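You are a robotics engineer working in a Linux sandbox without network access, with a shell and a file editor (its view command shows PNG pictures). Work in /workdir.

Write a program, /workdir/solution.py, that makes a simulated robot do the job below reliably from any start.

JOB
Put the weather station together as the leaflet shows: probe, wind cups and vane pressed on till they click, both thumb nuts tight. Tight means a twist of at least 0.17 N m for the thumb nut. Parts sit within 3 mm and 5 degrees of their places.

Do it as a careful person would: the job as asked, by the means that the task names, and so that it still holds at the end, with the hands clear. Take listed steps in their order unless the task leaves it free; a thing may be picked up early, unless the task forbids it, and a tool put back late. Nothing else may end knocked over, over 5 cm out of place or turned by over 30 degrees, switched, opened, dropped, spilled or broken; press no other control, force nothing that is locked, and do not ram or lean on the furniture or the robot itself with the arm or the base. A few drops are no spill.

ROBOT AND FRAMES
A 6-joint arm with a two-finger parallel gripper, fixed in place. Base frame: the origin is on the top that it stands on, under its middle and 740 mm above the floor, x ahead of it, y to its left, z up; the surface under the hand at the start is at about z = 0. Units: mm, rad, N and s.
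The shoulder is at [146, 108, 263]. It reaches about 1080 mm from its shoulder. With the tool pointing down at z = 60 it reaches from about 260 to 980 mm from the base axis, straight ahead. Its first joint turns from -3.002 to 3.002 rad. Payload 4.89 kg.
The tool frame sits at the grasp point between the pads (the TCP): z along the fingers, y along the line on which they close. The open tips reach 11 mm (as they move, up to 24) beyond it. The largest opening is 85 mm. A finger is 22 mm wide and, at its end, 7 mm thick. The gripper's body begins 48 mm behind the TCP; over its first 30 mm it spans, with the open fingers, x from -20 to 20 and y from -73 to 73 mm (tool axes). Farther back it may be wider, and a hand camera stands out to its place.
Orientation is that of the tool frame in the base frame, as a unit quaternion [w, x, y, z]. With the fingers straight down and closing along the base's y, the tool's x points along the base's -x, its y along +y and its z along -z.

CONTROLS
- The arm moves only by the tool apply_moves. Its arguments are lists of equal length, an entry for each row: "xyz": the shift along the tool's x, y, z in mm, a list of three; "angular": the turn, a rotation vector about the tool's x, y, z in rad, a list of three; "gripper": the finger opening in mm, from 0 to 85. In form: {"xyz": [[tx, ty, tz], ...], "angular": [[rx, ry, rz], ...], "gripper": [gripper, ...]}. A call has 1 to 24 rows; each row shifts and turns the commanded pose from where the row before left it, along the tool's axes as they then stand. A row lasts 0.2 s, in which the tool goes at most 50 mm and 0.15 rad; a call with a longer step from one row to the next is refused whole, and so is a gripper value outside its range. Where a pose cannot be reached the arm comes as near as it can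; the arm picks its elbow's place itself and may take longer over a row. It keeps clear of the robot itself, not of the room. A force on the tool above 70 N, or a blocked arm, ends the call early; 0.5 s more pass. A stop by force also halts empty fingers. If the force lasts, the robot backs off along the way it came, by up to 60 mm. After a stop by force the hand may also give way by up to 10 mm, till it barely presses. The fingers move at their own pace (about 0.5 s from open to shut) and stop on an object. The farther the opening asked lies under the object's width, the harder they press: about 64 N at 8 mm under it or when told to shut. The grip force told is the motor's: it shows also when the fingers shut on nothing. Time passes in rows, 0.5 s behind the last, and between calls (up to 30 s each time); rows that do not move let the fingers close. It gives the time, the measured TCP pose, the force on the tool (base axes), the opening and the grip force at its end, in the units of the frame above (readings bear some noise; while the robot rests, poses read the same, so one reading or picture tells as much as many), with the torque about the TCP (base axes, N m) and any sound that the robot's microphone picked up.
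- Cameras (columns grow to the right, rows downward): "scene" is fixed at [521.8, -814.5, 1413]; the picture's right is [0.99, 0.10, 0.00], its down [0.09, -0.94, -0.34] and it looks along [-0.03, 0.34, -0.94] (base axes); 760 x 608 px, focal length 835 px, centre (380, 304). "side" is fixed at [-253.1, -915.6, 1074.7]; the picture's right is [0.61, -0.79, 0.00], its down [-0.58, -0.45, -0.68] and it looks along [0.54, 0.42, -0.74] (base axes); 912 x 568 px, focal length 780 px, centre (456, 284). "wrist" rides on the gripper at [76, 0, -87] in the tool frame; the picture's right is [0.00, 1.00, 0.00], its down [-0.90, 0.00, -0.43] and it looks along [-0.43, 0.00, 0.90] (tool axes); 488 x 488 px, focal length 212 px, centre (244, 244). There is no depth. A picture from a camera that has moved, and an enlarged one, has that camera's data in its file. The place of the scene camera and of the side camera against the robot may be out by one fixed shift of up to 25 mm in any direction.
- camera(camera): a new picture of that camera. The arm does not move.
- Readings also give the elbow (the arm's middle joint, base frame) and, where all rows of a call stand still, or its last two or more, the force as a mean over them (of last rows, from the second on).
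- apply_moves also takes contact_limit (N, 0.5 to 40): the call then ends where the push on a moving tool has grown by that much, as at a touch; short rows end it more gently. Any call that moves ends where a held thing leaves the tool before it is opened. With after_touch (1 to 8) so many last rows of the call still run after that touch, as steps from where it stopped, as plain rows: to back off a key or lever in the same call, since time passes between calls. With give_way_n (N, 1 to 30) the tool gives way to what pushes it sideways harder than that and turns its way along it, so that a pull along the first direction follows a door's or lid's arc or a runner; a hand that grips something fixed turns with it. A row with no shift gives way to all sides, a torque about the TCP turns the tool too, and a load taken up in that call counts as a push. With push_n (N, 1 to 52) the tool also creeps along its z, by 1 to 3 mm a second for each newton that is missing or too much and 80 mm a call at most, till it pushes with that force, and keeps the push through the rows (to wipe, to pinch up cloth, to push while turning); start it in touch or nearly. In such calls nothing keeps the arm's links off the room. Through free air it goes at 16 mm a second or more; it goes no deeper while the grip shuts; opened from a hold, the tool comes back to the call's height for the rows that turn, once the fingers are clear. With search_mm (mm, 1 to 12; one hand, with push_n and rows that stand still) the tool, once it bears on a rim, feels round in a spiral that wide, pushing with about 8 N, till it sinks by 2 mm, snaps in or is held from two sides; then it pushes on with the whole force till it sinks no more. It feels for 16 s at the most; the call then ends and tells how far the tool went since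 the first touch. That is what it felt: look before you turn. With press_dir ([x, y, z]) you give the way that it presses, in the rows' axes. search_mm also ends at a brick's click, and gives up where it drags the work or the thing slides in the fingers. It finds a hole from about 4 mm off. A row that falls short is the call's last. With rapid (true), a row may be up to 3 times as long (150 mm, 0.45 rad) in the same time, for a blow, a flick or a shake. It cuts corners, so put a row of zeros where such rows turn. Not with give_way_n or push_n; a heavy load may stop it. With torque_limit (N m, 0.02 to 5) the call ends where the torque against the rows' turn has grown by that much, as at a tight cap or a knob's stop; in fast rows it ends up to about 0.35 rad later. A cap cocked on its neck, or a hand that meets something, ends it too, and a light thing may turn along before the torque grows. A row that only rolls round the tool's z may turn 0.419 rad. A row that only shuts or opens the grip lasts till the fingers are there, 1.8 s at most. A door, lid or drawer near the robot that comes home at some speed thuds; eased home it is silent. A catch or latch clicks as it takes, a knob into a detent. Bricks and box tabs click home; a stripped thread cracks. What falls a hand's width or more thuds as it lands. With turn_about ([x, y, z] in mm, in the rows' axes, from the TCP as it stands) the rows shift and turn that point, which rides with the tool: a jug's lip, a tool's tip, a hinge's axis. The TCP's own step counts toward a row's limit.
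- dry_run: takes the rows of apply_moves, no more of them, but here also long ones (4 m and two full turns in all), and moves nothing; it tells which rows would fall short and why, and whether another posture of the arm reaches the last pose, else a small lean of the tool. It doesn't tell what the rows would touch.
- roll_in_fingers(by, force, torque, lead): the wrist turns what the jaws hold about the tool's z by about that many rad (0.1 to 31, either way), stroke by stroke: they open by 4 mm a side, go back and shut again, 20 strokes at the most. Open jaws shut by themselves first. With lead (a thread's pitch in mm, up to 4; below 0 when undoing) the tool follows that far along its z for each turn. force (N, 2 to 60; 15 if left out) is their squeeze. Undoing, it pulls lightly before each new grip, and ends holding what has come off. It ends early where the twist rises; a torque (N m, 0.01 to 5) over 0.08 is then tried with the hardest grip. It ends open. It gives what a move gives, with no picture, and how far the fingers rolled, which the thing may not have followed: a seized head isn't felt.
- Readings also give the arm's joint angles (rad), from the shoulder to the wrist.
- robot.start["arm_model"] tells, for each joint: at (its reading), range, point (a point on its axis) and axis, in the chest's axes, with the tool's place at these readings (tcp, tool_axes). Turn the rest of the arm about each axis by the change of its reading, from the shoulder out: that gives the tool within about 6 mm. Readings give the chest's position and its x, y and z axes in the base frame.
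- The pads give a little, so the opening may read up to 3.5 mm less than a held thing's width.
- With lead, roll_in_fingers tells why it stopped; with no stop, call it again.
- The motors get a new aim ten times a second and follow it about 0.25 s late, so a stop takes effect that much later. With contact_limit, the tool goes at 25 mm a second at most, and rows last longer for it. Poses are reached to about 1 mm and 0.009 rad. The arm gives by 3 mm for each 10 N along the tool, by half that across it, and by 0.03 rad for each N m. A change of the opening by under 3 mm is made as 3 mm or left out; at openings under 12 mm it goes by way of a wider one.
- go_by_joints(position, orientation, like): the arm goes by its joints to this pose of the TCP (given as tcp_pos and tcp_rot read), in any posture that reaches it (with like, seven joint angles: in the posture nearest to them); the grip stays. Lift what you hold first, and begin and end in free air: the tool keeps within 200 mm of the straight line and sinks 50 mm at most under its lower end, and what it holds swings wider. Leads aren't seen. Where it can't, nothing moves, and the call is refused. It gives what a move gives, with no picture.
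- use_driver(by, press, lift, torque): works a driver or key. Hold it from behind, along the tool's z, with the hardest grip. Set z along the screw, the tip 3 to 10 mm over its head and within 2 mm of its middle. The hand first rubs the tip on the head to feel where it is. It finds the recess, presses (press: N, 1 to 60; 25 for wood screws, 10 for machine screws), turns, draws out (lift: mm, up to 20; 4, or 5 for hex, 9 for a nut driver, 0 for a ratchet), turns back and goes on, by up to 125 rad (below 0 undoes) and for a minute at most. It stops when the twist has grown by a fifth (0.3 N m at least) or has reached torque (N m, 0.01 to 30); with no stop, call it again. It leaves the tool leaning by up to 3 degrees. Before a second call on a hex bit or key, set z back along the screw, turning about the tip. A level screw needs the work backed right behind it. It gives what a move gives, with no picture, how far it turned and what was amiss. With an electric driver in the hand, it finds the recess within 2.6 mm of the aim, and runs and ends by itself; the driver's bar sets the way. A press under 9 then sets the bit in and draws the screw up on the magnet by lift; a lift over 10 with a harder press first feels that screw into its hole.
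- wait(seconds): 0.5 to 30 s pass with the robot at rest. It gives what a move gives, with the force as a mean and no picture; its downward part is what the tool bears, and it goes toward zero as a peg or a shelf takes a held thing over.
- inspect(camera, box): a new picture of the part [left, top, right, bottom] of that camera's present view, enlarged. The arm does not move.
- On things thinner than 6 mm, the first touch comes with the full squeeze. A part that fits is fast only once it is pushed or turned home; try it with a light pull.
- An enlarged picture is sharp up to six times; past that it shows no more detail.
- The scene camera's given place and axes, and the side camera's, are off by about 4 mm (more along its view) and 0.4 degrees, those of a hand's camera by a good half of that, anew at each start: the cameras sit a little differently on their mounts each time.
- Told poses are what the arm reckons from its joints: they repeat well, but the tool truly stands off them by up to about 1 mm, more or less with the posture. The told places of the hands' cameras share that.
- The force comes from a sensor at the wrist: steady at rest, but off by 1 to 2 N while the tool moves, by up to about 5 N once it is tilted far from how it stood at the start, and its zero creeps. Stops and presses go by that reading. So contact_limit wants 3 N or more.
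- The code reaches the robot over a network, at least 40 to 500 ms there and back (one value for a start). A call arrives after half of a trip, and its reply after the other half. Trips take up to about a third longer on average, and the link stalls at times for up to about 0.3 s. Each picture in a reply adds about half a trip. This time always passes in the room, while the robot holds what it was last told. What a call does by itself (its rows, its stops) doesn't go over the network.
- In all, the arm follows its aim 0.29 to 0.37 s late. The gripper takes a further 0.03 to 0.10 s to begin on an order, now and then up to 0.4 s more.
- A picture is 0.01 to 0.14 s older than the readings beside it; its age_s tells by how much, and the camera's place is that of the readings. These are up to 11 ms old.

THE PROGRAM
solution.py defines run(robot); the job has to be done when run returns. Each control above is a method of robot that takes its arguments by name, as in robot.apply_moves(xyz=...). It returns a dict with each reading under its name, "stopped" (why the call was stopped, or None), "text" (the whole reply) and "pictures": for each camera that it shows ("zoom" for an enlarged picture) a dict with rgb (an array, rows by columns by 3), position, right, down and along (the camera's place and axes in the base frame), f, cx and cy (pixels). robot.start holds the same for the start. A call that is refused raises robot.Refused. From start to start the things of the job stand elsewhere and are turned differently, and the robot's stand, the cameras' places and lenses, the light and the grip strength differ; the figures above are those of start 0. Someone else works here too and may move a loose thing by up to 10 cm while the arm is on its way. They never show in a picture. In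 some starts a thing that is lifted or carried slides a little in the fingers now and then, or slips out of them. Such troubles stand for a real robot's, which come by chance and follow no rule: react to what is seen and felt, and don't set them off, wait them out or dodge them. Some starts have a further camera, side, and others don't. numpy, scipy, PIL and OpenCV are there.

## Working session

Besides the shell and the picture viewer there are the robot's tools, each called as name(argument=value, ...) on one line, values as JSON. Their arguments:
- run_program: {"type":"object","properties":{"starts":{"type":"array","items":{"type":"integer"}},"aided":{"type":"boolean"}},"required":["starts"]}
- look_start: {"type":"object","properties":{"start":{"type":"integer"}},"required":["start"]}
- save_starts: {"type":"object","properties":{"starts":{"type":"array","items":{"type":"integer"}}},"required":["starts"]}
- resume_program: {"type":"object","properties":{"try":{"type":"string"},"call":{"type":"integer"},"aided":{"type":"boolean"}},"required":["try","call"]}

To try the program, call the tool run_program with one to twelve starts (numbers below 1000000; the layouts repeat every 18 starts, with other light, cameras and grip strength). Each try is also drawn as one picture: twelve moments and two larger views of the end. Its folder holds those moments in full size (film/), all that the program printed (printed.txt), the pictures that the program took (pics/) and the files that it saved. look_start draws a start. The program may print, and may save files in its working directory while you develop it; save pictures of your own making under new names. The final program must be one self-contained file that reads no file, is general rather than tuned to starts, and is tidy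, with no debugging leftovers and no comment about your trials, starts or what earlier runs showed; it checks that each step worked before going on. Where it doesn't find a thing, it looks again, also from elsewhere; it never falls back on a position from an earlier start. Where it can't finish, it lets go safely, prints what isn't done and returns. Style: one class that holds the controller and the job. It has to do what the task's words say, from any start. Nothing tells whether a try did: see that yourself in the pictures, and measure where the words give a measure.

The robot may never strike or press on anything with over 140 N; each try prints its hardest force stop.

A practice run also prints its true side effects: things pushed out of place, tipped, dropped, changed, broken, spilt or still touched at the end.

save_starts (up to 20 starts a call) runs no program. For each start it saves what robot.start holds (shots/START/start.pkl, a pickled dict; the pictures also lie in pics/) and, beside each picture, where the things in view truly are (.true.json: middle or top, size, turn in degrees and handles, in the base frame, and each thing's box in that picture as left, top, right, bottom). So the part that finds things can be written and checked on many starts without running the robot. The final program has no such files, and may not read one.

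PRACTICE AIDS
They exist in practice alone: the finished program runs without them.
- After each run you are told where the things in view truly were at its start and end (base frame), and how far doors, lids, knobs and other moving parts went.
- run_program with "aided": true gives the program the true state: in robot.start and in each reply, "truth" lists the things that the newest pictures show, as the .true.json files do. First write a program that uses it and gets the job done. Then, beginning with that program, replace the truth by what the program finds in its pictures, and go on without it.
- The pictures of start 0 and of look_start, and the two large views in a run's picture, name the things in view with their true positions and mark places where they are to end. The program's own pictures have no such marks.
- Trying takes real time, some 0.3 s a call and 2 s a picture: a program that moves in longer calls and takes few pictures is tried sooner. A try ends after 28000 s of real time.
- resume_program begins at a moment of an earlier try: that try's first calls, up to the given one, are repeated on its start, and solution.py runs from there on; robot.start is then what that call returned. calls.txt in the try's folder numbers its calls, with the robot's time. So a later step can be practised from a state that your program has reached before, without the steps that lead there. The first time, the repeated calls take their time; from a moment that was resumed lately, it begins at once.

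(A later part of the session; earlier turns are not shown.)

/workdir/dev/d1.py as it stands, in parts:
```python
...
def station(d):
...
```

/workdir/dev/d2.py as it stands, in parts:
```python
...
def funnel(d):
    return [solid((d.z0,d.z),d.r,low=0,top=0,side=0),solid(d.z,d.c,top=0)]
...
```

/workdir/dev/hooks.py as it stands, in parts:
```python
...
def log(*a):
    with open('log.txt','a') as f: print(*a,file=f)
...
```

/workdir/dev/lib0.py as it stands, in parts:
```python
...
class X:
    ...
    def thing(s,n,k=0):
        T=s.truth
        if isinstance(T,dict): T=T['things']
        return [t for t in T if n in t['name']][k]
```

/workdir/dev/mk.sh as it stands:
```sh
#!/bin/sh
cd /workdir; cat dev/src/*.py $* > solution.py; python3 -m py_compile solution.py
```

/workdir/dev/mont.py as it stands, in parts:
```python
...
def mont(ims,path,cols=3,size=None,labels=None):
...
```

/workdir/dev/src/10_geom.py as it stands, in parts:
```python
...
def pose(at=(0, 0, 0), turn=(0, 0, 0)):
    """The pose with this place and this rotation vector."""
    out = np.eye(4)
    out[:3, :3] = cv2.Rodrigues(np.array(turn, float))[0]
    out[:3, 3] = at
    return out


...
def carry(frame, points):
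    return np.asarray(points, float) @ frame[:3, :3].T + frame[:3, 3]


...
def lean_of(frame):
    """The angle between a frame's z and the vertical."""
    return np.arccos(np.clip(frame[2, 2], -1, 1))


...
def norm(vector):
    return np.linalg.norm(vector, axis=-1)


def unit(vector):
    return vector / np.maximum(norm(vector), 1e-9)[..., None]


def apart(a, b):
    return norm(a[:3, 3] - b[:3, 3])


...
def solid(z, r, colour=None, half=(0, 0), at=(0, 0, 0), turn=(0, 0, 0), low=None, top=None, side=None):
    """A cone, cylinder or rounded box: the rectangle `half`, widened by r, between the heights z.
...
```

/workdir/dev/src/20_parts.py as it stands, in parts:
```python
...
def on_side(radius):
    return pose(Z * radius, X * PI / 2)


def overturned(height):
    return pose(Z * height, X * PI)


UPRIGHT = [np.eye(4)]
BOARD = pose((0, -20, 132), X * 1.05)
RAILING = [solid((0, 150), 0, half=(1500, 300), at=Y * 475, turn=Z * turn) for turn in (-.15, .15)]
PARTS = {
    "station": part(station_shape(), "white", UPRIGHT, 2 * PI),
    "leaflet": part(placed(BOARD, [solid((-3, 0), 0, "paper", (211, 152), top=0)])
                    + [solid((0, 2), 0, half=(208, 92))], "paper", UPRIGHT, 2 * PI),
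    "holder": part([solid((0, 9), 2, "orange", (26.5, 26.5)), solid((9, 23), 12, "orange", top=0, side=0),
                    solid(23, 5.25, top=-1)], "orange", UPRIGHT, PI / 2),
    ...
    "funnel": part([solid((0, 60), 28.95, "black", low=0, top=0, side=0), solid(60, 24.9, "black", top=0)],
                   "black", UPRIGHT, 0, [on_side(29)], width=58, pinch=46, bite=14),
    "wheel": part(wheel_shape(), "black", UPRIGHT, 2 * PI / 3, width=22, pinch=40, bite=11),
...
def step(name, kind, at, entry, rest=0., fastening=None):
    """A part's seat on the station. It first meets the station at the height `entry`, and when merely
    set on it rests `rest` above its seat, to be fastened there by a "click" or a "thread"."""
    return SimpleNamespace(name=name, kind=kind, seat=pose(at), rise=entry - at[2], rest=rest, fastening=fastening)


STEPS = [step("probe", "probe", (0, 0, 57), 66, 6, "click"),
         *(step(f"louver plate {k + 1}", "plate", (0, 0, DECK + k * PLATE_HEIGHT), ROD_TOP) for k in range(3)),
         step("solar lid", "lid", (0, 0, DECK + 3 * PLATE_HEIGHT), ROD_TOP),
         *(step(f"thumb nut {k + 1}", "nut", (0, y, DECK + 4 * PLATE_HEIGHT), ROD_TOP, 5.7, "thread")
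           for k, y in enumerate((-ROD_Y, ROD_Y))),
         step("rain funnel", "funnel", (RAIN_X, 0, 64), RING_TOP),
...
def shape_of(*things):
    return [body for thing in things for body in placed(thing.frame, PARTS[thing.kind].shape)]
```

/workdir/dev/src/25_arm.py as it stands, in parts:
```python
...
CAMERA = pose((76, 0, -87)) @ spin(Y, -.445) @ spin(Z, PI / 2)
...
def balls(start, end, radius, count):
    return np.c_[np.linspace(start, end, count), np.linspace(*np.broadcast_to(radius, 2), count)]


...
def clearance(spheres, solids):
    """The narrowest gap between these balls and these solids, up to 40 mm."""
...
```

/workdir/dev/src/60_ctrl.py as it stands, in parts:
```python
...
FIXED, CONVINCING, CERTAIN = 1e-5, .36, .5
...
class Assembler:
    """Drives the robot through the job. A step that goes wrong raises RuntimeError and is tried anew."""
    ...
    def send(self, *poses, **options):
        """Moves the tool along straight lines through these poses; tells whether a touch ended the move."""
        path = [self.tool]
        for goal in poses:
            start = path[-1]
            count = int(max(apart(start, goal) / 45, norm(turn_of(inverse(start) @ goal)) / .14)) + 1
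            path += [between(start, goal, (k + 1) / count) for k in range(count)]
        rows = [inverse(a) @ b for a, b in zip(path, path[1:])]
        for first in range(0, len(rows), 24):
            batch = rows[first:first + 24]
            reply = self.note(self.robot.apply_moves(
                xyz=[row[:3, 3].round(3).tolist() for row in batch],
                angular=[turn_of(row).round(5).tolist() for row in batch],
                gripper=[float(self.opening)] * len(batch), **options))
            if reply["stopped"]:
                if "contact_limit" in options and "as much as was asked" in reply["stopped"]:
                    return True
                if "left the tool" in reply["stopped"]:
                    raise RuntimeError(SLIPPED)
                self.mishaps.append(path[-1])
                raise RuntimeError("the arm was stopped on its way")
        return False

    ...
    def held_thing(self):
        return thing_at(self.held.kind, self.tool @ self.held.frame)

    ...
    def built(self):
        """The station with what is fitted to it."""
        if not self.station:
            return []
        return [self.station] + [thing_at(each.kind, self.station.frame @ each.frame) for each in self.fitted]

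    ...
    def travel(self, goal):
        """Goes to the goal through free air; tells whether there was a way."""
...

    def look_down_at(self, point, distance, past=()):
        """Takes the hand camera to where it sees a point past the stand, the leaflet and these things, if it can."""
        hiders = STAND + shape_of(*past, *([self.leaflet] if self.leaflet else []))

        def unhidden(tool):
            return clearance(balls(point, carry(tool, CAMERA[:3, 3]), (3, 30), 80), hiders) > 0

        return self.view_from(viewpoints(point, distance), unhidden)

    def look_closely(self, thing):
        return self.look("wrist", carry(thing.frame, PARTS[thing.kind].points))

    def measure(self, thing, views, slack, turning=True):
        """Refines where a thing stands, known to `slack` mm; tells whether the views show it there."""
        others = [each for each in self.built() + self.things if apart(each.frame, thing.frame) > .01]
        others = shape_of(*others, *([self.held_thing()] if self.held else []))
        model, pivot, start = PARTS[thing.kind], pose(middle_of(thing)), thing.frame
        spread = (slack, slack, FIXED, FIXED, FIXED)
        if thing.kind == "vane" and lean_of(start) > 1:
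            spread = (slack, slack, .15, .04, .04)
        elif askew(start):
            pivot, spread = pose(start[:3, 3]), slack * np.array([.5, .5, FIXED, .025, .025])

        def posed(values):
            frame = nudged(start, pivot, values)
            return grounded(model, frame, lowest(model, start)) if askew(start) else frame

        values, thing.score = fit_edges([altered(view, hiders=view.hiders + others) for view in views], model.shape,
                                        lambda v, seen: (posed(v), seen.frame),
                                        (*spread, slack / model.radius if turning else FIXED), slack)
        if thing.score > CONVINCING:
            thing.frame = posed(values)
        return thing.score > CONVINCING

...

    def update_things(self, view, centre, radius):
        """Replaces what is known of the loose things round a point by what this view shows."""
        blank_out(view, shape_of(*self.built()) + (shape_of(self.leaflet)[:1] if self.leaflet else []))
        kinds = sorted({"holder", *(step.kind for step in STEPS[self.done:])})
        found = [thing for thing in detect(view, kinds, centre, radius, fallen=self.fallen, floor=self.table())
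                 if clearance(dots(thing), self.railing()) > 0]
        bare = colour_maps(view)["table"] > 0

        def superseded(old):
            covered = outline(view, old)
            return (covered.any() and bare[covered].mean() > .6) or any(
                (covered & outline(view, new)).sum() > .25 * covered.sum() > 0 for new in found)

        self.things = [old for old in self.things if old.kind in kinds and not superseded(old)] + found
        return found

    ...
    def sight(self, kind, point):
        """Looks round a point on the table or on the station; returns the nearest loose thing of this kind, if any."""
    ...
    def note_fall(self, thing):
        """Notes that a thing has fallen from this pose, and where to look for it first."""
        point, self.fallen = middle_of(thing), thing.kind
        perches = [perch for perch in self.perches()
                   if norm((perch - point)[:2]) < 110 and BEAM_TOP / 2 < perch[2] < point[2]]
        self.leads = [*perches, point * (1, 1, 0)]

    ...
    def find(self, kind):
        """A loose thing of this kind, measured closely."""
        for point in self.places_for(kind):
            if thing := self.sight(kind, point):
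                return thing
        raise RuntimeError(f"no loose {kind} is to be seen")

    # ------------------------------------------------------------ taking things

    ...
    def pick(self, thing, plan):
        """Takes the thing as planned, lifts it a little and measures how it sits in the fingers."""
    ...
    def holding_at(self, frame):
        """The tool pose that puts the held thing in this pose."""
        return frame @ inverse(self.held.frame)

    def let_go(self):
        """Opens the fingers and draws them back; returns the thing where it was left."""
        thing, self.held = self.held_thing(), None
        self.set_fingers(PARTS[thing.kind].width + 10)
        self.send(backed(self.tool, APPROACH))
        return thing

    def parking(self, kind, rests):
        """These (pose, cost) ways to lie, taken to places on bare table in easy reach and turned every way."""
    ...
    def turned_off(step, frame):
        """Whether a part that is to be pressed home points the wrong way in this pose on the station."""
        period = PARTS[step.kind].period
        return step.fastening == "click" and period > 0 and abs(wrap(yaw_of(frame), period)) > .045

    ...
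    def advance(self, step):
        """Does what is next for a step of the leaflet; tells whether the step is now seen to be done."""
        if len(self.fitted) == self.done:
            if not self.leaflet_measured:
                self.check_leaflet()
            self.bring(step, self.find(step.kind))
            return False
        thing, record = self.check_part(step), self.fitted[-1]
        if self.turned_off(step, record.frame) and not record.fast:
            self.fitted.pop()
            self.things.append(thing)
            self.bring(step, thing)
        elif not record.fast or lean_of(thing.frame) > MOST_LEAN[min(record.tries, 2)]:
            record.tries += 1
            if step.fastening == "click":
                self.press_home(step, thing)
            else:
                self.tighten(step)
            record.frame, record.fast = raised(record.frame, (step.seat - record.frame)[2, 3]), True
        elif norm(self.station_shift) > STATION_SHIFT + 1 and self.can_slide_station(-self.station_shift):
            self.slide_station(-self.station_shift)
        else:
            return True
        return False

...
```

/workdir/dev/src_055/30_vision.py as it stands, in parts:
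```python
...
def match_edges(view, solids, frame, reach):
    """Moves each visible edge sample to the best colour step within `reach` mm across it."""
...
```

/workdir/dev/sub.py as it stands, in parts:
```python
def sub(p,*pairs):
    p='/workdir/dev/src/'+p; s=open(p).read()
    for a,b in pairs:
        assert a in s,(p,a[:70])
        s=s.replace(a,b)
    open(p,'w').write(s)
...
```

```bash
cd /workdir; cat > /tmp/ed.py <<'EOF'
exec(open('/workdir/dev/sub.py').read())
sub('20_parts.py',('"black", UPRIGHT, 0, [on_side(29)], width=58','"black", UPRIGHT, 0, [on_side(29), overturned(60)], width=58'),
('RAILING = [','CONE_RIM = solid(49.1, 24.9, top=1)\nRAILING = ['))
open('/workdir/dev/src/40_detect.py','a').write('''

def cone_share(view, frame):
    """How much of its cone's rim a funnel in this pose shows through its mouth; None if it is not looked into."""
    seen = match_edges(view, [CONE_RIM], frame, 1)
    entries = seen.eye + (seen.points - seen.eye) * (seen.eye[2] - PARTS["funnel"].top) / (seen.eye[2] - CONE_RIM.z[0])
    inside = norm(entries[:, :2]) < CONE_RIM.r[0] - 2.5
    return np.mean(seen.weight[inside] > .1) if inside.sum() > 7 else None
''')
sub('60_ctrl.py',('''    def look_down_at(self, point, distance, past=()):''','''    def look_down_at(self, point, distance, past=(), suits=lambda eye: True):'''),
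('''            return clearance(balls(point, carry(tool, CAMERA[:3, 3]), (3, 30), 80), hiders) > 0
''','''            eye = carry(tool, CAMERA[:3, 3])
            return suits(eye) and clearance(balls(point, eye, (3, 30), 80), hiders) > 0
'''),
('''    def measure(self, thing, views, slack, turning=True):
        """Refines where a thing stands, known to `slack` mm; tells whether the views show it there."""
        others = [each for each in self.built() + self.things if apart(each.frame, thing.frame) > .01]
        others = shape_of(*others, *([self.held_thing()] if self.held else []))
''','''    def measure(self, thing, views, slack, turning=True):
        """Refines where a thing stands, known to `slack` mm; tells whether the views show it there."""
        others = [each for each in self.built() + self.things if apart(each.frame, thing.frame) > .01]
        others = shape_of(*others, *([self.held_thing()] if self.held else []))
'''),
('''    def update_things(self, view, centre, radius):''','''    def find_mouth(self, funnel):
        """Looks into a fallen funnel, whose ends are alike from outside, and corrects which way round it is."""
        top = PARTS["funnel"].top
        others = [each for each in self.built() + self.things if each.kind != "funnel"]

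        def evidence(frame):
            mouth, share = carry(frame, Z * top), None
            if self.look_down_at(mouth, 190, others, lambda eye: .55 < unit(eye - mouth) @ frame[:3, 2] < .92):
                share = cone_share(self.look_closely(funnel), frame)
            return CONVINCING if share is None else share

        funnel.frame = max((funnel.frame, funnel.frame @ overturned(top)), key=evidence)

    def update_things(self, view, centre, radius):'''),
('''            if thing := self.sight(kind, point):
                return thing
''','''            if thing := self.sight(kind, point):
                if kind == self.fallen == "funnel":
                    self.find_mouth(thing)
                return thing
'''),
('''        if self.turned_off(step, record.frame) and not record.fast:
''','''        if step.kind == self.fallen == "funnel":
            self.find_mouth(thing)
        if lean_of(thing.frame) > 2 or (self.turned_off(step, record.frame) and not record.fast):
'''))
EOF
python3 /tmp/ed.py; cat dev/t_fall.py; cat dev/drop.py
```

```text
# dry test: can a part that has fallen anywhere be brought to its seat?
exec(open('/workdir/dev/t_plan.py').read().split("if __name__")[0])
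import random
class Dry2(Dry):
    def measure_held(s): pass
    def pick(s,thing,plan):
        s.opening=s.width=plan.opening
        if not s.travel(backed(thing.frame@plan.grasp,APPROACH)):
            s.mishaps.append(thing.frame@plan.grasp); raise RuntimeError('noway')
        s.things=[o for o in s.things if o is not thing]; s.held=thing_at(thing.kind,inverse(plan.grasp)); s.opening=s.width=PARTS[thing.kind].width
    def let_go(s):
        t=Assembler.let_go(s); m=PARTS[t.kind]
        if abs(lean_of(t.frame)-LEANING)<.1:
            s.out.append('lean'); t.frame=pose(middle_of(t)*(1,1,0)+unit(t.frame[:3,2]*(1,1,0))*-30,Z*yaw_of(t.frame))
        else: t.frame=raised(t.frame,4); s.out.append('park%.0f'%np.degrees(lean_of(t.frame)))
        return t
rng=np.random.default_rng(int(sys.argv[2]))
for L in eval(sys.argv[1]):
  for k in eval(sys.argv[3]):
    A=setup(L); A.__class__=Dry2; st=STEPS[k]; m=PARTS[st.kind]; A.out=[]; t0=time.time()
    for s in STEPS[:k+1]:
        c=[t for t in A.things if t.kind==s.kind]
        if c: t=min(c,key=lambda t:remoteness(middle_of(t))); A.things=[o for o in A.things if o is not t]; A.overview.bare |= cv2.dilate(outline(A.overview, t).astype(np.uint8), np.ones((19, 19))) > 0
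        if s is not st: A.fitted.append(thing_at(s.kind,s.seat))
    src=middle_of(t); dst=carry(A.station.frame,st.seat[:3,3]); rests=m.falls or m.rests
    for _ in range(500):
        p=(src+(dst-src)*rng.random()+rng.normal(0,50,3))*(1,1,0); rest=rests[rng.integers(len(rests))]
        f=pose(p,Z*rng.random()*7)@pose(-carry(rest,m.middle)*(1,1,0))@rest
        pts=carry(f,m.points)
        if clearance(np.c_[pts,0*pts[:,0]],A.obstacles())>1 and A.bare_table(p,m.radius)>.5: break
    t=thing_at(st.kind,f); A.things.append(t); A.fallen=st.kind; ok=False
    for r in range(7):
        try:
            if not A.look_down_at(np.append(middle_of(t)[:2],8),270,[A.station]): A.out.append('NOLOOK')
            if A.plan(t,A.seats(st),st.rise): ok=True; break
            if pl:=A.plan(t,A.resting_places(t.kind),0): A.pick(t,pl); A.put_down(st); t=A.things[-1]
            elif A.drag(t): A.out.append('drag')
            else: A.uncover(t); A.out.append('uncover')
        except RuntimeError as e:
            A.out.append(str(e)[:25])
            if A.held: break
    print(L,st.kind,'%.0f'%np.degrees(lean_of(f)),carry(inverse(A.station.frame),p)[:2].round(),'OK' if ok else 'FAIL',*A.out,f'{time.time()-t0:.0f}s',flush=True)


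# dev: lets the held thing fall at a random moment of its first carry
DROPS=lambda A,rng: rng.random()<.55
_send=Assembler.send; _travel=Assembler.travel; _D={}
def travel(self,goal):
    if self.held and self.done not in _D and apart(self.tool,goal)>100:
        rng=np.random.default_rng(int(abs(self.station.frame[0,3])*1000)+self.done); _D[self.done]=DROPS(self,rng)
        if _D[self.done]: self._drop=rng.random()
    return _travel(self,goal)
def send(self,*poses,**o):
    u=getattr(self,'_drop',None)
    if u is None or len(poses)<4: return _send(self,*poses,**o)
    self._drop=None
    d=np.cumsum([apart(a,b) for a,b in zip((self.tool,)+poses,poses)]); k=int(np.searchsorted(d,u*d[-1]))
    _send(self,*poses[:k+1]); was=self.opening
    log('DROP',self.held.kind,'u',round(u,2),'at',carry(inverse(self.station.frame),middle_of(self.held_thing())).round())
    self.set_fingers(min(85,PARTS[self.held.kind].width+14)); self.set_fingers(was)
    raise RuntimeError('DROPPED')
Assembler.travel=travel; Assembler.send=send
```

```bash
cd /workdir; (timeout 560 python3 dev/t_fall.py "range(9)" 1 "(7,7)" > /tmp/a.txt 2>&1 &  timeout 560 python3 dev/t_fall.py "range(9,18)" 2 "(7,7)" > /tmp/b.txt 2>&1; wait); cat /tmp/a.txt /tmp/b.txt | cut -c1-150
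```

```text
0 funnel 90 [256.  16.] OK 1s
0 funnel 90 [ 273. -136.] OK 1s
1 funnel 180 [ 87. -83.] OK park180 park90 5s
1 funnel 90 [ 96. -86.] OK 1s
2 funnel 180 [ -48. -103.] OK park90 2s
2 funnel 90 [  98. -147.] OK 0s
3 funnel 180 [ 126. -105.] OK park90 1s
3 funnel 180 [ 307. -110.] OK park90 5s
4 funnel 90 [ 77. 107.] OK 1s
4 funnel 180 [255.  -9.] OK park90 1s
   unreachable [ 130. -599.   62.]
5 funnel 180 [97. 96.] OK lean 10s
5 funnel 180 [ 43. 124.] OK lean 7s
6 funnel 180 [ 71. 127.] OK lean 18s
6 funnel 90 [ 24. 174.] OK 0s
7 funnel 180 [141. 133.] OK park90 2s
7 funnel 180 [118. 185.] OK park90 3s
8 funnel 90 [ 34. 111.] OK 1s
8 funnel 180 [ 39. 134.] OK park90 2s
9 funnel 90 [128. 105.] OK 1s
9 funnel 180 [207.  96.] OK park90 4s
10 funnel 90 [251. 151.] OK 1s
10 funnel 90 [277. 258.] OK 1s
11 funnel 180 [285.  52.] OK park90 1s
11 funnel 90 [175. -85.] OK 0s
12 funnel 90 [159. 156.] OK 0s
12 funnel 180 [155. 208.] OK park90 1s
13 funnel 90 [347.  91.] OK 0s
13 funnel 90 [248. 118.] OK 0s
14 funnel 180 [263. -93.] OK park90 6s
14 funnel 180 [  87. -130.] OK park90 1s
15 funnel 90 [ 57. 116.] OK 1s
15 funnel 90 [ 56. 155.] OK 1s
16 funnel 90 [302.  93.] OK 1s
16 funnel 90 [245. -80.] OK 0s
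17 funnel 90 [174. -89.] OK 0s
17 funnel 180 [ 163. -152.] OK park90 1s
```

```bash
cd /workdir; cat > dev/fun.py <<'EOF'


# dev: funnel only; it is first toppled
STEPS[:]=[STEPS[7]]
_cs=cone_share
def cone_share(v,f):
    r=_cs(v,f); log('  cone',r); cv2.imwrite(f'cone{_N[0]:03d}.jpg',cv2.putText(v.rgb[...,::-1].copy(),str(r)[:4],(4,20),0,.8,(0,255,255),2)); _N[0]+=1; return r
_bring=Assembler.bring; _fm=Assembler.find_mouth; _S={'n':0}
def bring(self,step,thing):
    _S['n']+=1; mode=_S.setdefault('mode',int(abs(self.station.frame[0,3])*1000)%3)
    if _S['n']==1:
        log('DROP mode',mode)
        plan=self.plan(thing,self.parking('funnel',[(on_side(29+12),0)]),0); self.pick(thing,plan)
        self.travel(self.holding_at(plan.target)); t=self.let_go(); self.note_fall(t); raise RuntimeError('DROPPED')
    if _S['n']==2 and mode:
        thing.frame=thing.frame@overturned(60); log('DROP flipped')
        if mode==1:
            plan=self.plan(thing,self.parking('funnel',[(pose(Z*3),0)]),0); self.pick(thing,plan)
            self.travel(self.holding_at(plan.target)); t=self.let_go(); self.note_fall(t); raise RuntimeError('DROPPED')
    return _bring(self,step,thing)
Assembler.bring=bring
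EOF
dev/mk.sh dev/hooks.py dev/fun.py dev/e6.py
```

```text
(no output)
```

run_program(starts=[255,203,234,235,239,248], aided=true)

```text
start 255: the program ran to its end; ended at 711 s after 251 calls; force stops 0; side effects: station funnel on the floor; picture: runs/059_start255/film.png
truly, at the start (base frame, mm): weather station base middle [529.0, 215.0, 66.0], turned 20.0 degrees; louver plate middle [287.0, -71.0, 8.0], turned 46.0 degrees; louver plate middle [461.0, -73.0, 8.0], turned 38.0 degrees; louver plate middle [384.0, -210.0, 8.0], turned 4.0 degrees; solar lid middle [225.0, -228.0, 9.0], turned -132.0 degrees; rain funnel middle [827.0, 210.0, 30.0], turned -163.0 degrees; temperature probe middle [448.0, -145.0, 8.0], turned 143.0 degrees; thumb nut middle [650.0, 72.0, 7.0], turned -51.0 degrees; thumb nut middle [718.0, 121.0, 7.0], turned 9.0 degrees; wind cup wheel middle [826.0, 402.0, 25.0], turned 126.0 degrees; wind vane middle [617.0, 559.0, 14.0], turned -131.0 degrees; weather station leaflet middle [282.0, 339.0, 133.0], turned 42.0 degrees
truly, at the end (base frame, mm): weather station base middle [529.0, 215.0, 66.0], turned 20.0 degrees; louver plate middle [287.0, -71.0, 8.0], turned 46.0 degrees; louver plate middle [461.0, -73.0, 8.0], turned 38.0 degrees; louver plate middle [384.0, -210.0, 8.0], turned 4.0 degrees; solar lid middle [225.0, -228.0, 9.0], turned -132.0 degrees; rain funnel middle [1172.0, -149.0, -710.0], turned 97.0 degrees; temperature probe middle [448.0, -145.0, 8.0], turned 143.0 degrees; thumb nut middle [650.0, 72.0, 7.0], turned -51.0 degrees; thumb nut middle [718.0, 121.0, 7.0], turned 9.0 degrees; wind cup wheel middle [826.0, 402.0, 25.0], turned 126.0 degrees; wind vane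 middle [617.0, 559.0, 14.0], turned -131.0 degrees
rain funnel: DROPPED
rain funnel: no loose funnel is to be seen
rain funnel: no loose funnel is to be seen
rain funnel: no loose funnel is to be seen
rain funnel: no loose funnel is to be seen
Stopped: the rain funnel could not be fitted. Not done: rain funnel.

start 203: the program ran to its end; ended at 598 s after 216 calls; force stops 0; side effects: none; picture: runs/059_start203/film.png
truly, at the start (base frame, mm): weather station base middle [300.0, -397.0, 66.0], turned 90.0 degrees; louver plate middle [164.0, -668.0, 8.0], turned 147.0 degrees; louver plate middle [414.0, -645.0, 8.0], turned -16.0 degrees; louver plate middle [410.0, -799.0, 8.0], turned -174.0 degrees; solar lid middle [299.0, -815.0, 9.0], turned -85.0 degrees; rain funnel middle [156.0, -335.0, 30.0], turned 26.0 degrees; temperature probe middle [369.0, -925.0, 8.0], turned -65.0 degrees; thumb nut middle [472.0, -492.0, 7.0], turned 178.0 degrees; thumb nut middle [385.0, -321.0, 7.0], turned -115.0 degrees; wind cup wheel middle [467.0, -149.0, 25.0], turned 41.0 degrees; wind vane middle [330.0, -81.0, 14.0], turned -94.0 degrees; probe holder middle [260.0, -650.0, 12.0], turned 90.0 degrees; weather station leaflet middle [-42.0, -435.0, 133.0], turned 79.0 degrees
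truly, at the end (base frame, mm): weather station base middle [300.0, -398.0, 66.0], turned 90.0 degrees; louver plate middle [174.0, -719.0, 8.0], turned 148.0 degrees; louver plate middle [414.0, -645.0, 8.0], turned -16.0 degrees; louver plate middle [410.0, -799.0, 8.0], turned -174.0 degrees; solar lid middle [299.0, -815.0, 9.0], turned -85.0 degrees; rain funnel middle [300.0, -355.0, 94.0], turned 9.0 degrees; temperature probe middle [369.0, -925.0, 8.0], turned -65.0 degrees; thumb nut middle [472.0, -492.0, 7.0], turned 178.0 degrees; thumb nut middle [385.0, -321.0, 7.0], turned -115.0 degrees; wind cup wheel middle [467.0, -149.0, 25.0], turned 41.0 degrees; wind vane middle [330.0, -81.0, 14.0], turned -94.0 degrees; probe holder middle [260.0, -650.0, 12.0], turned 90.0 degrees; weather station leaflet middle [-42.0, -435.0, 133.0], turned 79.0 degrees
rain funnel: DROPPED
rain funnel: DROPPED
rain funnel: the fingers met something on their way to the funnel
rain funnel: the fingers met something on their way to the funnel
The weather station is assembled.

start 234: the program ran to its end; ended at 319 s after 147 calls; force stops 0; side effects: none; picture: runs/059_start234/film.png
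truly, at the start (base frame, mm): weather station base middle [503.0, -250.0, 66.0], turned 0.0 degrees; louver plate middle [368.0, -141.0, 8.0], turned 107.0 degrees; louver plate middle [238.0, -333.0, 8.0], turned 13.0 degrees; louver plate middle [126.0, -351.0, 8.0], turned 126.0 degrees; solar lid middle [338.0, -370.0, 9.0], turned 165.0 degrees; rain funnel middle [812.0, -251.0, 30.0], turned 124.0 degrees; temperature probe middle [96.0, -292.0, 8.0], turned -34.0 degrees; thumb nut middle [481.0, -134.0, 7.0], turned -12.0 degrees; thumb nut middle [575.0, -434.0, 7.0], turned -162.0 degrees; wind cup wheel middle [756.0, -392.0, 25.0], turned 178.0 degrees; wind vane middle [908.0, -117.0, 14.0], turned 15.0 degrees; weather station leaflet middle [553.0, 37.0, 133.0], turned -7.0 degrees; probe holder middle [250.0, -210.0, 12.0], turned 0.0 degrees
truly, at the end (base frame, mm): weather station base middle [503.0, -250.0, 66.0], turned 0.0 degrees; louver plate middle [368.0, -141.0, 8.0], turned 107.0 degrees; louver plate middle [238.0, -333.0, 8.0], turned 13.0 degrees; louver plate middle [126.0, -351.0, 8.0], turned 126.0 degrees; solar lid middle [338.0, -370.0, 9.0], turned 165.0 degrees; rain funnel middle [745.0, -365.0, 39.0], turned 146.0 degrees; temperature probe middle [96.0, -292.0, 8.0], turned -34.0 degrees; thumb nut middle [481.0, -134.0, 7.0], turned -12.0 degrees; thumb nut middle [575.0, -434.0, 7.0], turned -162.0 degrees; wind cup wheel middle [774.0, -388.0, 25.0], turned 147.0 degrees; wind vane middle [908.0, -117.0, 14.0], turned 15.0 degrees
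rain funnel: the arm did not get where it was sent
rain funnel: the funnel is no longer where it was
rain funnel: the funnel is no longer where it was
rain funnel: the funnel is no longer where it was
rain funnel: the funnel is no longer where it was
Stopped: the rain funnel could not be fitted. Not done: rain funnel.

start 235: the program ran to its end; ended at 333 s after 151 calls; force stops 0; side effects: none; picture: runs/059_start235/film.png
truly, at the start (base frame, mm): weather station base middle [477.0, -229.0, 66.0], turned 175.0 degrees; louver plate middle [792.0, -264.0, 8.0], turned -87.0 degrees; louver plate middle [717.0, 28.0, 8.0], turned 122.0 degrees; louver plate middle [851.0, -12.0, 8.0], turned -25.0 degrees; solar lid middle [955.0, 16.0, 9.0], turned 11.0 degrees; rain funnel middle [363.0, -97.0, 30.0], turned -173.0 degrees; temperature probe middle [696.0, -183.0, 8.0], turned 147.0 degrees; thumb nut middle [618.0, 47.0, 7.0], turned 18.0 degrees; thumb nut middle [549.0, -53.0, 7.0], turned -97.0 degrees; wind cup wheel middle [368.0, 21.0, 25.0], turned 87.0 degrees; wind vane middle [185.0, -307.0, 14.0], turned 77.0 degrees
truly, at the end (base frame, mm): weather station base middle [477.0, -229.0, 66.0], turned 175.0 degrees; louver plate middle [792.0, -264.0, 8.0], turned -87.0 degrees; louver plate middle [717.0, 28.0, 8.0], turned 122.0 degrees; louver plate middle [851.0, -12.0, 8.0], turned -25.0 degrees; solar lid middle [955.0, 16.0, 9.0], turned 11.0 degrees; rain funnel middle [434.0, -225.0, 94.0], turned 101.0 degrees; temperature probe middle [696.0, -183.0, 8.0], turned 147.0 degrees; thumb nut middle [618.0, 47.0, 7.0], turned 18.0 degrees; thumb nut middle [549.0, -52.0, 7.0], turned -94.0 degrees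; wind cup wheel middle [347.0, 29.0, 25.0], turned 75.0 degrees; wind vane middle [185.0, -307.0, 14.0], turned 77.0 degrees; weather station leaflet middle [517.0, -421.0, 133.0], turned -177.0 degrees; probe holder middle [750.0, -140.0, 12.0], turned 180.0 degrees
rain funnel: DROPPED
rain funnel: DROPPED
The weather station is assembled.

start 239: the program ran to its end; ended at 478 s after 232 calls; force stops 0; side effects: none; picture: runs/059_start239/film.png
truly, at the start (base frame, mm): weather station base middle [300.0, -397.0, 66.0], turned 90.0 degrees; louver plate middle [164.0, -668.0, 8.0], turned 147.0 degrees; louver plate middle [414.0, -645.0, 8.0], turned -16.0 degrees; louver plate middle [410.0, -799.0, 8.0], turned -174.0 degrees; solar lid middle [299.0, -815.0, 9.0], turned -85.0 degrees; rain funnel middle [156.0, -335.0, 30.0], turned 26.0 degrees; temperature probe middle [369.0, -925.0, 8.0], turned -65.0 degrees; thumb nut middle [472.0, -492.0, 7.0], turned 178.0 degrees; thumb nut middle [385.0, -321.0, 7.0], turned -115.0 degrees; wind cup wheel middle [467.0, -149.0, 25.0], turned 41.0 degrees; wind vane middle [330.0, -81.0, 14.0], turned -94.0 degrees; probe holder middle [260.0, -650.0, 12.0], turned 90.0 degrees
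truly, at the end (base frame, mm): weather station base middle [300.0, -398.0, 66.0], turned 90.0 degrees; louver plate middle [164.0, -668.0, 8.0], turned 147.0 degrees; louver plate middle [414.0, -645.0, 8.0], turned -16.0 degrees; louver plate middle [410.0, -799.0, 8.0], turned -174.0 degrees; solar lid middle [299.0, -815.0, 9.0], turned -85.0 degrees; rain funnel middle [300.0, -355.0, 94.0], turned 105.0 degrees; temperature probe middle [369.0, -925.0, 8.0], turned -65.0 degrees; thumb nut middle [472.0, -492.0, 7.0], turned 178.0 degrees; thumb nut middle [385.0, -321.0, 7.0], turned -115.0 degrees; wind cup wheel middle [467.0, -149.0, 25.0], turned 41.0 degrees; wind vane middle [330.0, -81.0, 14.0], turned -94.0 degrees; probe holder middle [260.0, -650.0, 12.0], turned 90.0 degrees; weather station leaflet middle [-42.0, -435.0, 133.0], turned 79.0 degrees
rain funnel: DROPPED
rain funnel: DROPPED
rain funnel: the fingers did not close on the funnel
rain funnel: the fingers did not close on the funnel
The weather station is assembled.

start 248: the program ran to its end; ended at 446 s after 220 calls; force stops 0; side effects: none; picture: runs/059_start248/film.png
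truly, at the start (base frame, mm): weather station base middle [315.0, 490.0, 66.0], turned 91.0 degrees; louver plate middle [442.0, 395.0, 8.0], turned -51.0 degrees; louver plate middle [395.0, 224.0, 8.0], turned 179.0 degrees; louver plate middle [165.0, 444.0, 8.0], turned -14.0 degrees; solar lid middle [414.0, 96.0, 9.0], turned -86.0 degrees; rain funnel middle [460.0, 633.0, 30.0], turned -161.0 degrees; temperature probe middle [317.0, 210.0, 8.0], turned 51.0 degrees; thumb nut middle [420.0, 528.0, 7.0], turned 119.0 degrees; thumb nut middle [475.0, 482.0, 7.0], turned -91.0 degrees; wind cup wheel middle [322.0, 828.0, 25.0], turned -174.0 degrees; wind vane middle [168.0, 911.0, 14.0], turned 141.0 degrees
truly, at the end (base frame, mm): weather station base middle [315.0, 490.0, 66.0], turned 91.0 degrees; louver plate middle [442.0, 395.0, 8.0], turned -51.0 degrees; louver plate middle [395.0, 224.0, 8.0], turned 179.0 degrees; louver plate middle [165.0, 444.0, 8.0], turned -14.0 degrees; solar lid middle [414.0, 96.0, 9.0], turned -86.0 degrees; rain funnel middle [313.0, 533.0, 94.0], turned 114.0 degrees; temperature probe middle [317.0, 210.0, 8.0], turned 51.0 degrees; thumb nut middle [420.0, 528.0, 7.0], turned 119.0 degrees; thumb nut middle [475.0, 482.0, 7.0], turned -91.0 degrees; wind cup wheel middle [322.0, 828.0, 25.0], turned -174.0 degrees; wind vane middle [168.0, 911.0, 14.0], turned 141.0 degrees; probe holder middle [260.0, 250.0, 12.0], turned 90.0 degrees; weather station leaflet middle [-45.0, 361.0, 133.0], turned 86.0 degrees
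rain funnel: DROPPED
rain funnel: DROPPED
rain funnel: the fingers did not close on the funnel
rain funnel: the fingers did not close on the funnel
The weather station is assembled.
```

```bash
cd /workdir; for s in 203 234 235 239 248 255; do echo == $s; sed -n '/STATE s0/,$p' runs/059_start$s/log.txt | grep -v "fit[0-9]* \(among\|refit\)\|^>find\|^>check_station\|real" | cut -c1-110 | sed 's/RuntimeError//; s/apply_moves//; s/  */ /g' | tr '\n' ';' | cut -c1-1900; echo; done; python3 - <<'EOF'
import sys,glob,cv2,numpy as np; sys.path.insert(0,'/workdir/dev'); from mont import mont
fs=sorted(glob.glob('/workdir/runs/059*/cone*.jpg'))
mont([(255*(cv2.imread(f)[...,::-1]/255.)**.6).astype(np.uint8) for f in fs[:40]],'/workdir/dev/view/a.png',8,190); print(len(fs))
EOF
```

```text
== 203
STATE s0 call 25;>fit rain funnel #25;>check_leaflet #25; fit8 measure 0.78 [ 0.55 -2.78 0. ] [ 0. -0. -0.018] ; leaflet [ -39.5 -435.4] 78.7; fit9 measure 0.94 [-1.82 0.74 -0. ] [ 0. -0. 0.] ; at [ 156. -334. 30.] r 348.0;DROP mode 1;>pick funnel #32; fit10 measure 0.95 [-0.63 0.26 -0. ] [-0. 0. 0.] ; held funnel 0.99 err [-0. 1.1 0.2] lean 0.2 0; width 59.5 lean 18.0;>recover rain funnel #46; fit12 measure 0.58 [ 0.37 -1.7 0. ] [ 0. -0. -0.001] ; among 0.32 lean 90.0; among 0.12 lean 90.0; among 0.29 lean 90.0; among 0.12 lean 90.0;>survey #63; among 0.71 lean 90.0; among 0.75 lean 90.0; cone 0.0; cone 0.8947368421052632; at [ 136. -570. 29.] r 575.0;DROP flipped;>pick funnel #77; fit27 measure 0.58 [ 0.06 -1.57 0. ] [0. 0. 0.01] ; held funnel 0.63 err [-0.8 0.4 -0. ] lean 89.5 90; width 58.9 lean 27.0;>recover rain funnel #93; fit29 measure 0.61 [-0.03 0.47 -0. ] [-0. 0. -0.004] ; among 0.92 lean 180.0; among 0.92 lean 180.0; cone 0.05263157894736842; at [ 101. -759. 30.] r 760.0;>pick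 funnel #107; fit35 measure 0.50 [-0.11 -0.38 -0. ] [0. 0. 0.] ; #117 t319.3 {'contact_limit': 6} z[100.9, -762.4, 26.8] F[-1.6, -0.8, 1.2] T[0.19, -0.22, -0.05];!pick ('the fingers met something on their way to the funnel') tcp [ 103. -779. 64.] F [-0.7 -1.;>recover rain funnel #118; fit36 measure 0.59 [ 0.03 -1.38 0. ] [-0. -0. -0.] ; among 0.86 lean 180.0; among 0.86 lean 180.0; cone 0.05; at [ 101. -758. 30.] r 759.0;>pick funnel #133; fit42 measure 0.52 [ 0.12 -0.81 -0. ] [0. 0. 0.] ;!pick ('the fingers met something on their way to the funnel') tcp [ 103. -779. 61.] F [-1. -0.;>recover rain funnel #141; fit43 measure 0.59 [ 0.73 -1.54 0. ] [ 0. -0. -0.003] ; among 0.81 lean 180.0; among 0.8 lean 180.0; cone 0.0; at [ 101. -759. 30.] r 760.0;>pick funnel #156; fit49 measure 0.62 [-0.3 -0.44 -0. ] [0. 0. 0.] ; held funnel 0.88 err [-0.6 -0.6 -0.5] lean 179.1 180; width 59.2 lean 3

== 234
STATE s0 call 25;>fit rain funnel #25;>check_leaflet #25; fit9 measure 0.93 [-1.18 1.62 0. ] [-0. 0. 0.] ; leaflet [552.3 33.6] -6.8; fit10 measure 0.95 [-1.67 0.49 -0. ] [-0. -0. 0.] ; at [ 811. -251. 31.] r 792.0;DROP mode 0;>pick funnel #30; fit11 measure 0.95 [ 0.2 0.28 -0. ] [-0. 0. 0.] ; held funnel 0.96 err [-0. -0.2 0.2] lean 0.2 0; width 59.6 lean 32.0;>recover rain funnel #42; fit13 measure 0.66 [ 0.57 -0.89 0. ] [0. 0. 0.] ;>put_down rain funnel #47; #49 t113.3 {'contact_limit': 4} z[741.5, -366.5, 73.1] F[-0.8, -0.8, 1.1] T[0.09, -0.07, 0.1] w5; fit14 measure 0.17 [2.07 0.27 0. ] [-0. 0. -0.] ; fit15 measure 0.24 [ 3.02 -2.8 -0. ] [0. 0. 0.] ;>survey #55; fit16 measure 0.35 [ 1.7 -2.19 0. ] [-0. 0. -0.] ; fit17 measure 0.35 [ 1.12 -2.48 0. ] [-0. -0. -0.] ; fit18 measure 0.34 [-0.38 -2.02 -0. ] [ 0. -0. 0.] ; fit19 measure 0.34 [-0.38 -2.02 -0. ] [ 0. -0. 0.] ; fit20 measure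 0.12 [ 0.21 -1.36 0. ] [-0. 0. -0.] ; fit21 measure 0.09 [ 2.18 -0.91 0. ] [ 0. 0. -0.] ; among 0.15 lean 90.0; among 0.13 lean 180.0; among 0.17 lean 180.0; among 0.16 lean 90.0; among 0.15 lean 90.0; among 0.08 lean 90.0; fit34 measure 0.29 [ 2.26 -3.6 -0. ] [ 0. -0. 0.] ; fit35 measure 0.44 [ 1.96 -4.47 0. ] [-0. -0. -0.] ; at [ 738. -358. 31.] r 767.0;>pick funnel #103; fit36 measure 0.30 [-0.71 1.58 -0. ] [-0. -0. -0.] ;!pick ('the funnel is no longer where it was') tcp [ 738. -358. 97.] F [0.4 0. 0.1];>recover rain funnel #106; fit37 measure 0.63 [ 0.35 0.36 -0. ] [0. 0. 0.006] ; fit38 measure 0.46 [ 2.72 -2.63 0. ] [-0. -0. -0.] ; at [ 739. -357. 31.] r 767.0;>pick funnel #116; fit39 measure 0.22 [-0.24 0.32 -0. ] [-0. 0. 0.] ;!pick ('the funnel is no longer where it was') tcp [ 739. -357. 97.] F [ 0. -0.3 -0.5];>recover rain funnel #119; fit40 measure 0.68 [ 0.73 -0.01 0. ] [0. 0. 0.] ; fit41 measure 0.12 [ 0.41 -0.57 0. ] [ 0. -0. -0.] ; fit42 measure 0.43 [-1.64 -5.03 0. ] [-

== 235
STATE s0 call 25;>fit rain funnel #25;>check_leaflet #25; fit9 measure 0.76 [4.4 3.29 0. ] [-0. 0. -0.007] ; leaflet [ 515.1 -419.7] -177.0; fit10 measure 0.97 [-0.93 0.62 0. ] [-0. 0. -0.] ; at [361. -97. 30.] r 317.0;DROP mode 1;>pick funnel #30; fit11 measure 0.99 [ 0.55 -0.23 0. ] [-0. 0. -0.] ; held funnel 0.95 err [-0.7 -0.6 -0.2] lean 0.3 0; width 59.2 lean 32.0;>recover rain funnel #45; fit13 measure 0.76 [-0.53 -0.65 0. ] [-0. 0. 0.] ; among 0.95 lean 90.0; among 0.94 lean 90.0; cone 1.0; cone 0.0; at [596. -60. 30.] r 540.0;DROP flipped;>pick funnel #62; fit20 measure 0.66 [0.31 0.05 0. ] [0. 0. 0.003] ; held funnel 0.81 err [-1. -0.9 0. ] lean 89.7 90; width 59.6 lean 53.0;>recover rain funnel #77; fit22 measure 0.74 [-0.39 -0.51 -0. ] [-0. -0. -0.001] ; among 0.89 lean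 180.0; among 0.89 lean 180.0; cone 0.0; at [457. 14. 30.] r 398.0;>pick funnel #91; fit28 measure 0.98 [0.23 0.22 0. ] [-0. 0. -0.] ; held funnel 0.98 err [-0.2 -1. 0.4] lean 179.4 180; width 58.8 lean 48.0;>put_down rain funnel #103; #106 t240.6 {'contact_limit': 4} z[623.1, -37.9, 34.8] F[-0.2, -0.5, 0.2] T[0.05, -0.11, 0.03] w; among 0.9 lean 90.0; among 0.9 lean 90.0; cone 0.7368421052631579; cone 0.0; at [617. -45. 30.] r 559.0;>pick funnel #119; fit36 measure 0.86 [ 0.07 -0.06 0. ] [ 0. -0. 0.002] ; held funnel 0.91 err [-0.5 -0.1 0.4] lean 90.0 90; width 58.0 lean 54.0;>set_on rain funnel #131; fit38 measure 0.76 [ 0.07 0.56 -0. ] [0. 0. 0.] ; held funnel 0.87 err [-1. 0.2 -0.1] lean 0.3 0; #143 t318.8 {'contact_limit': 7} z[430.3, -223.7, 114.3] F[-0.5, -1.8, 0.5] T[0.12, -0.1, 0.1] w; height [ 0.4 0.4 -0. ];>check_part rain funnel #145; fit41 measure 0.91 [-0.01 -0.02 0. ] [ 0. -0. -0.] ; seen [85. 0. 64.] -90.0 fast True; cone 0.9473684210526315;TRUTH [('probe', 90), ('vane', 97)];

== 239
STATE s0 call 25;>fit rain funnel #25;>check_leaflet #25; fit8 measure 0.62 [1.55 0.87 0. ] [0. 0. 0.038] ; leaflet [ -41.6 -434.7] 78.9; fit9 measure 0.95 [-0.55 -0.75 -0. ] [-0. 0. 0.] ; at [ 156. -334. 30.] r 347.0;DROP mode 1;>pick funnel #31; fit10 measure 0.98 [ 0.29 -0.04 -0. ] [-0. 0. 0.] ; held funnel 0.96 err [ 0.7 0.2 -0.6] lean 0.3 0; width 59.6 lean 18.0;>recover rain funnel #50; fit12 measure 0.55 [-0.88 -0.88 0. ] [-0. 0. -0.004] ; among 0.7 lean 90.0; among 0.71 lean 90.0; cone 0.0; cone 0.7894736842105263; at [ 132. -563. 29.] r 567.0;DROP flipped;>pick funnel #67; fit19 measure 0.59 [ 0.8 -1.38 0. ] [0. 0. 0.002] ; held funnel 0.6 err [0. 1.2 0.5] lean 89.2 90; width 57.6 lean 33.0;>recover rain funnel #87; fit21 measure 0.62 [1.12 0.05 0. ] [-0. -0. -0.004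] ; among 0.96 lean 180.0; among 0.96 lean 180.0; cone 0.05; at [ 102. -761. 30.] r 763.0;>pick funnel #101; fit27 measure 0.91 [-0.13 -0.31 -0. ] [ 0. -0. 0.] ;!pick ('the fingers did not close on the funnel') tcp [ 104. -782. 65.] F [-0.6 0. -0.3];>recover rain funnel #116; fit28 measure 0.58 [-0.31 -0.99 0. ] [ 0. 0. -0.004] ; among 0.91 lean 180.0; among 0.9 lean 180.0; cone 0.05; at [ 102. -761. 30.] r 762.0;>pick funnel #131; fit34 measure 0.89 [ 0.06 -0.05 -0. ] [ 0. -0. 0.] ;!pick ('the fingers did not close on the funnel') tcp [ 105. -781. 64.] F [-0.5 0. 0. ];>recover rain funnel #146; fit35 measure 0.63 [-0.16 -1.17 0. ] [ 0. 0. -0.001] ; among 0.9 lean 180.0; among 0.9 lean 180.0; cone 0.0; at [ 102. -760. 30.] r 761.0;>pick funnel #161; fit41 measure 0.69 [-0.26 -0.22 -0. ] [ 0. -0. 0.] ; held funnel 0.96 err [-0.1 0.7 -0.4] lean 179.8 180; width 59.6 lean 34.0;>put_down rain funnel #172; among 0.65 lean 90.0; among 0.66 lean 90.0; cone 0.9; cone 0.0; at [ 63. -539. 29.] r 539.0;>pick funnel #189; fit49 measure 0.87 [ 0.55 0.51 -0. ] [-0. 0. 0.005] ; held funnel 0.76 err [-0.1 1.1 -0. 

== 248
STATE s0 call 25;>fit rain funnel #25;>check_leaflet #25; fit8 measure 0.77 [ 3.62 -2.06 0. ] [-0. -0. -0.014] ; leaflet [-41. 358.7] 87.5; fit9 measure 0.93 [ 0.63 0.89 -0. ] [-0. 0. 0.] ; at [460. 632. 30.] r 748.0;DROP mode 1;>pick funnel #30; fit10 measure 0.94 [-0.07 0.33 -0. ] [-0. -0. 0.] ; held funnel 0.95 err [-0. 0. 0.4] lean 0.1 0; width 58.4 lean 32.0;>recover rain funnel #49; fit12 measure 0.78 [-0.03 0.1 0. ] [-0. 0. -0.001] ; among 0.81 lean 90.0; among 0.81 lean 90.0; cone 0.15789473684210525; cone 0.0; at [154. 660. 29.] r 667.0;DROP flipped;>pick funnel #66; fit19 measure 0.66 [1.12 0.16 0. ] [-0. 0. -0.001] ; held funnel 0.67 err [ 0.5 -0.6 0.4] lean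 89.8 90; width 57.8 lean 15.0;>recover rain funnel #86; fit21 measure 0.67 [-0.32 -0.58 0. ] [0. 0. 0.001] ; among 0.65 lean 180.0; among 0.65 lean 180.0; cone 0.0; at [ 64. 801. 30.] r 801.0;>pick funnel #100; fit27 measure 0.97 [-0.13 -0.29 -0. ] [0. 0. 0.] ;!pick ('the fingers did not close on the funnel') tcp [ 62. 780. 65.] F [ 0.6 -2.4 0. ];>recover rain funnel #110; fit28 measure 0.71 [-0.15 0.4 0. ] [-0. 0. 0.001] ; among 0.69 lean 180.0; among 0.7 lean 180.0; cone 0.0; at [ 64. 802. 30.] r 802.0;>pick funnel #124; fit34 measure 0.94 [ 0.38 -0.46 -0. ] [ 0. -0. 0.] ;!pick ('the fingers did not close on the funnel') tcp [ 65. 780. 65.] F [ 0.6 -2.7 0.3];>recover rain funnel #136; fit35 measure 0.69 [-0.58 0.32 -0. ] [-0. 0. 0.002] ; among 0.64 lean 0.0; among 0.64 lean 0.0; cone 0.0; at [ 66. 803. 30.] r 803.0;>pick funnel #150; fit41 measure 0.82 [ 0.32 -1.07 -0. ] [-0. -0. 0.] ; held funnel 0.65 err [ 0.4 -1.3 0.5] lean 179.8 180; width 58.4 lean 41.0;>put_down rain funnel #165; #168 t355.6 {'contact_limit': 4} z[67.5, 678.9, 44.1] F[2.5, 3.8, 6.2] T[0.05, -0.71, 0.37] w58.; among 0.97 lean 90.0; among 0.96 lean 90.0; cone 0.0; at [ 63. 688. 30.] r 688.0;>pick funnel #179; fit48 measure 0.97 [ 

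== 255
STATE s0 call 25;>fit rain funnel #25;>check_leaflet #25; fit8 measure 0.81 [3.09 2.46 0. ] [-0. 0. 0.015] ; leaflet [282.5 336.8] 42.4; fit9 measure 0.95 [-0.88 1.08 -0. ] [-0. 0. 0.] ; at [826. 210. 31.] r 794.0;DROP mode 2;>pick funnel #30; fit10 measure 0.93 [ 0.61 0.2 -0. ] [0. 0. 0.] ; held funnel 0.95 err [-0.6 0.4 0.3] lean 0.2 0; width 57.9 lean 32.0;>recover rain funnel #45; #46 t115.3 {} z[727.5, 45.6, 69.3] F[-1.6, -0.5, -0.7] T[0.05, -0.04, -0.11] w68.0 stop=None {'m; fit12 measure 0.57 [ 0.57 0.62 -0. ] [0. 0. 0.004] ;>survey #54; among 0.08 lean 90.0; among 0.08 lean 90.0; among 0.07 lean 90.0; among 0.05 lean 90.0; among 0.15 lean 90.0; among 0.08 lean 90.0;!find ('no loose funnel is to be seen') tcp [892. 442. 177.] F [0.9 1. 0.5];>recover rain funnel #97; fit25 measure 0.50 [-1.49 -1.19 0. ] [ 0. -0. 0.002] ;>survey #102; among 0.11 lean 90.0; among 0.07 lean 90.0; among 0.15 lean 90.0; among 0.07 lean 90.0; among 0.08 lean 90.0; among 0.08 lean 90.0;!find ('no loose funnel is to be seen') tcp [872. 448. 176.] F [ 0.7 -0.2 0.3];>recover rain funnel #145; fit38 measure 0.47 [-1.7 0.22 -0. ] [0. 0. 0.] ;>survey #150; among 0.08 lean 90.0; among 0.08 lean 90.0; among 0.16 lean 90.0; among 0.08 lean 90.0; among 0.08 lean 90.0; among 0.07 lean 90.0; among 0.1 lean 90.0; among 0.1 lean 90.0;!find ('no loose funnel is to be seen') tcp [912. 447. 184.] F [ 0.8 0.5 -0.3];>recover rain funnel #197; fit55 measure 0.59 [ 0.06 -0.89 0. ] [-0. 0. 0.004] ;>survey #204; among 0.1 lean 180.0; among 0.07 lean 90.0; among 0.14 lean 90.0; among 0.07 lean 90.0; among 0.07 lean 90.0; among 0.07 lean 90.0;!find ('no loose funnel is to be seen') tcp [859. 463. 173.] F [ 0.9 -0.1 0.3];!fit ('the rain funnel could not be fitted') tcp [859. 463. 173.] F [ 0.9 -0.1 0.3];TRUTH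 [('probe', 90), ('vane', 97)];

29
```

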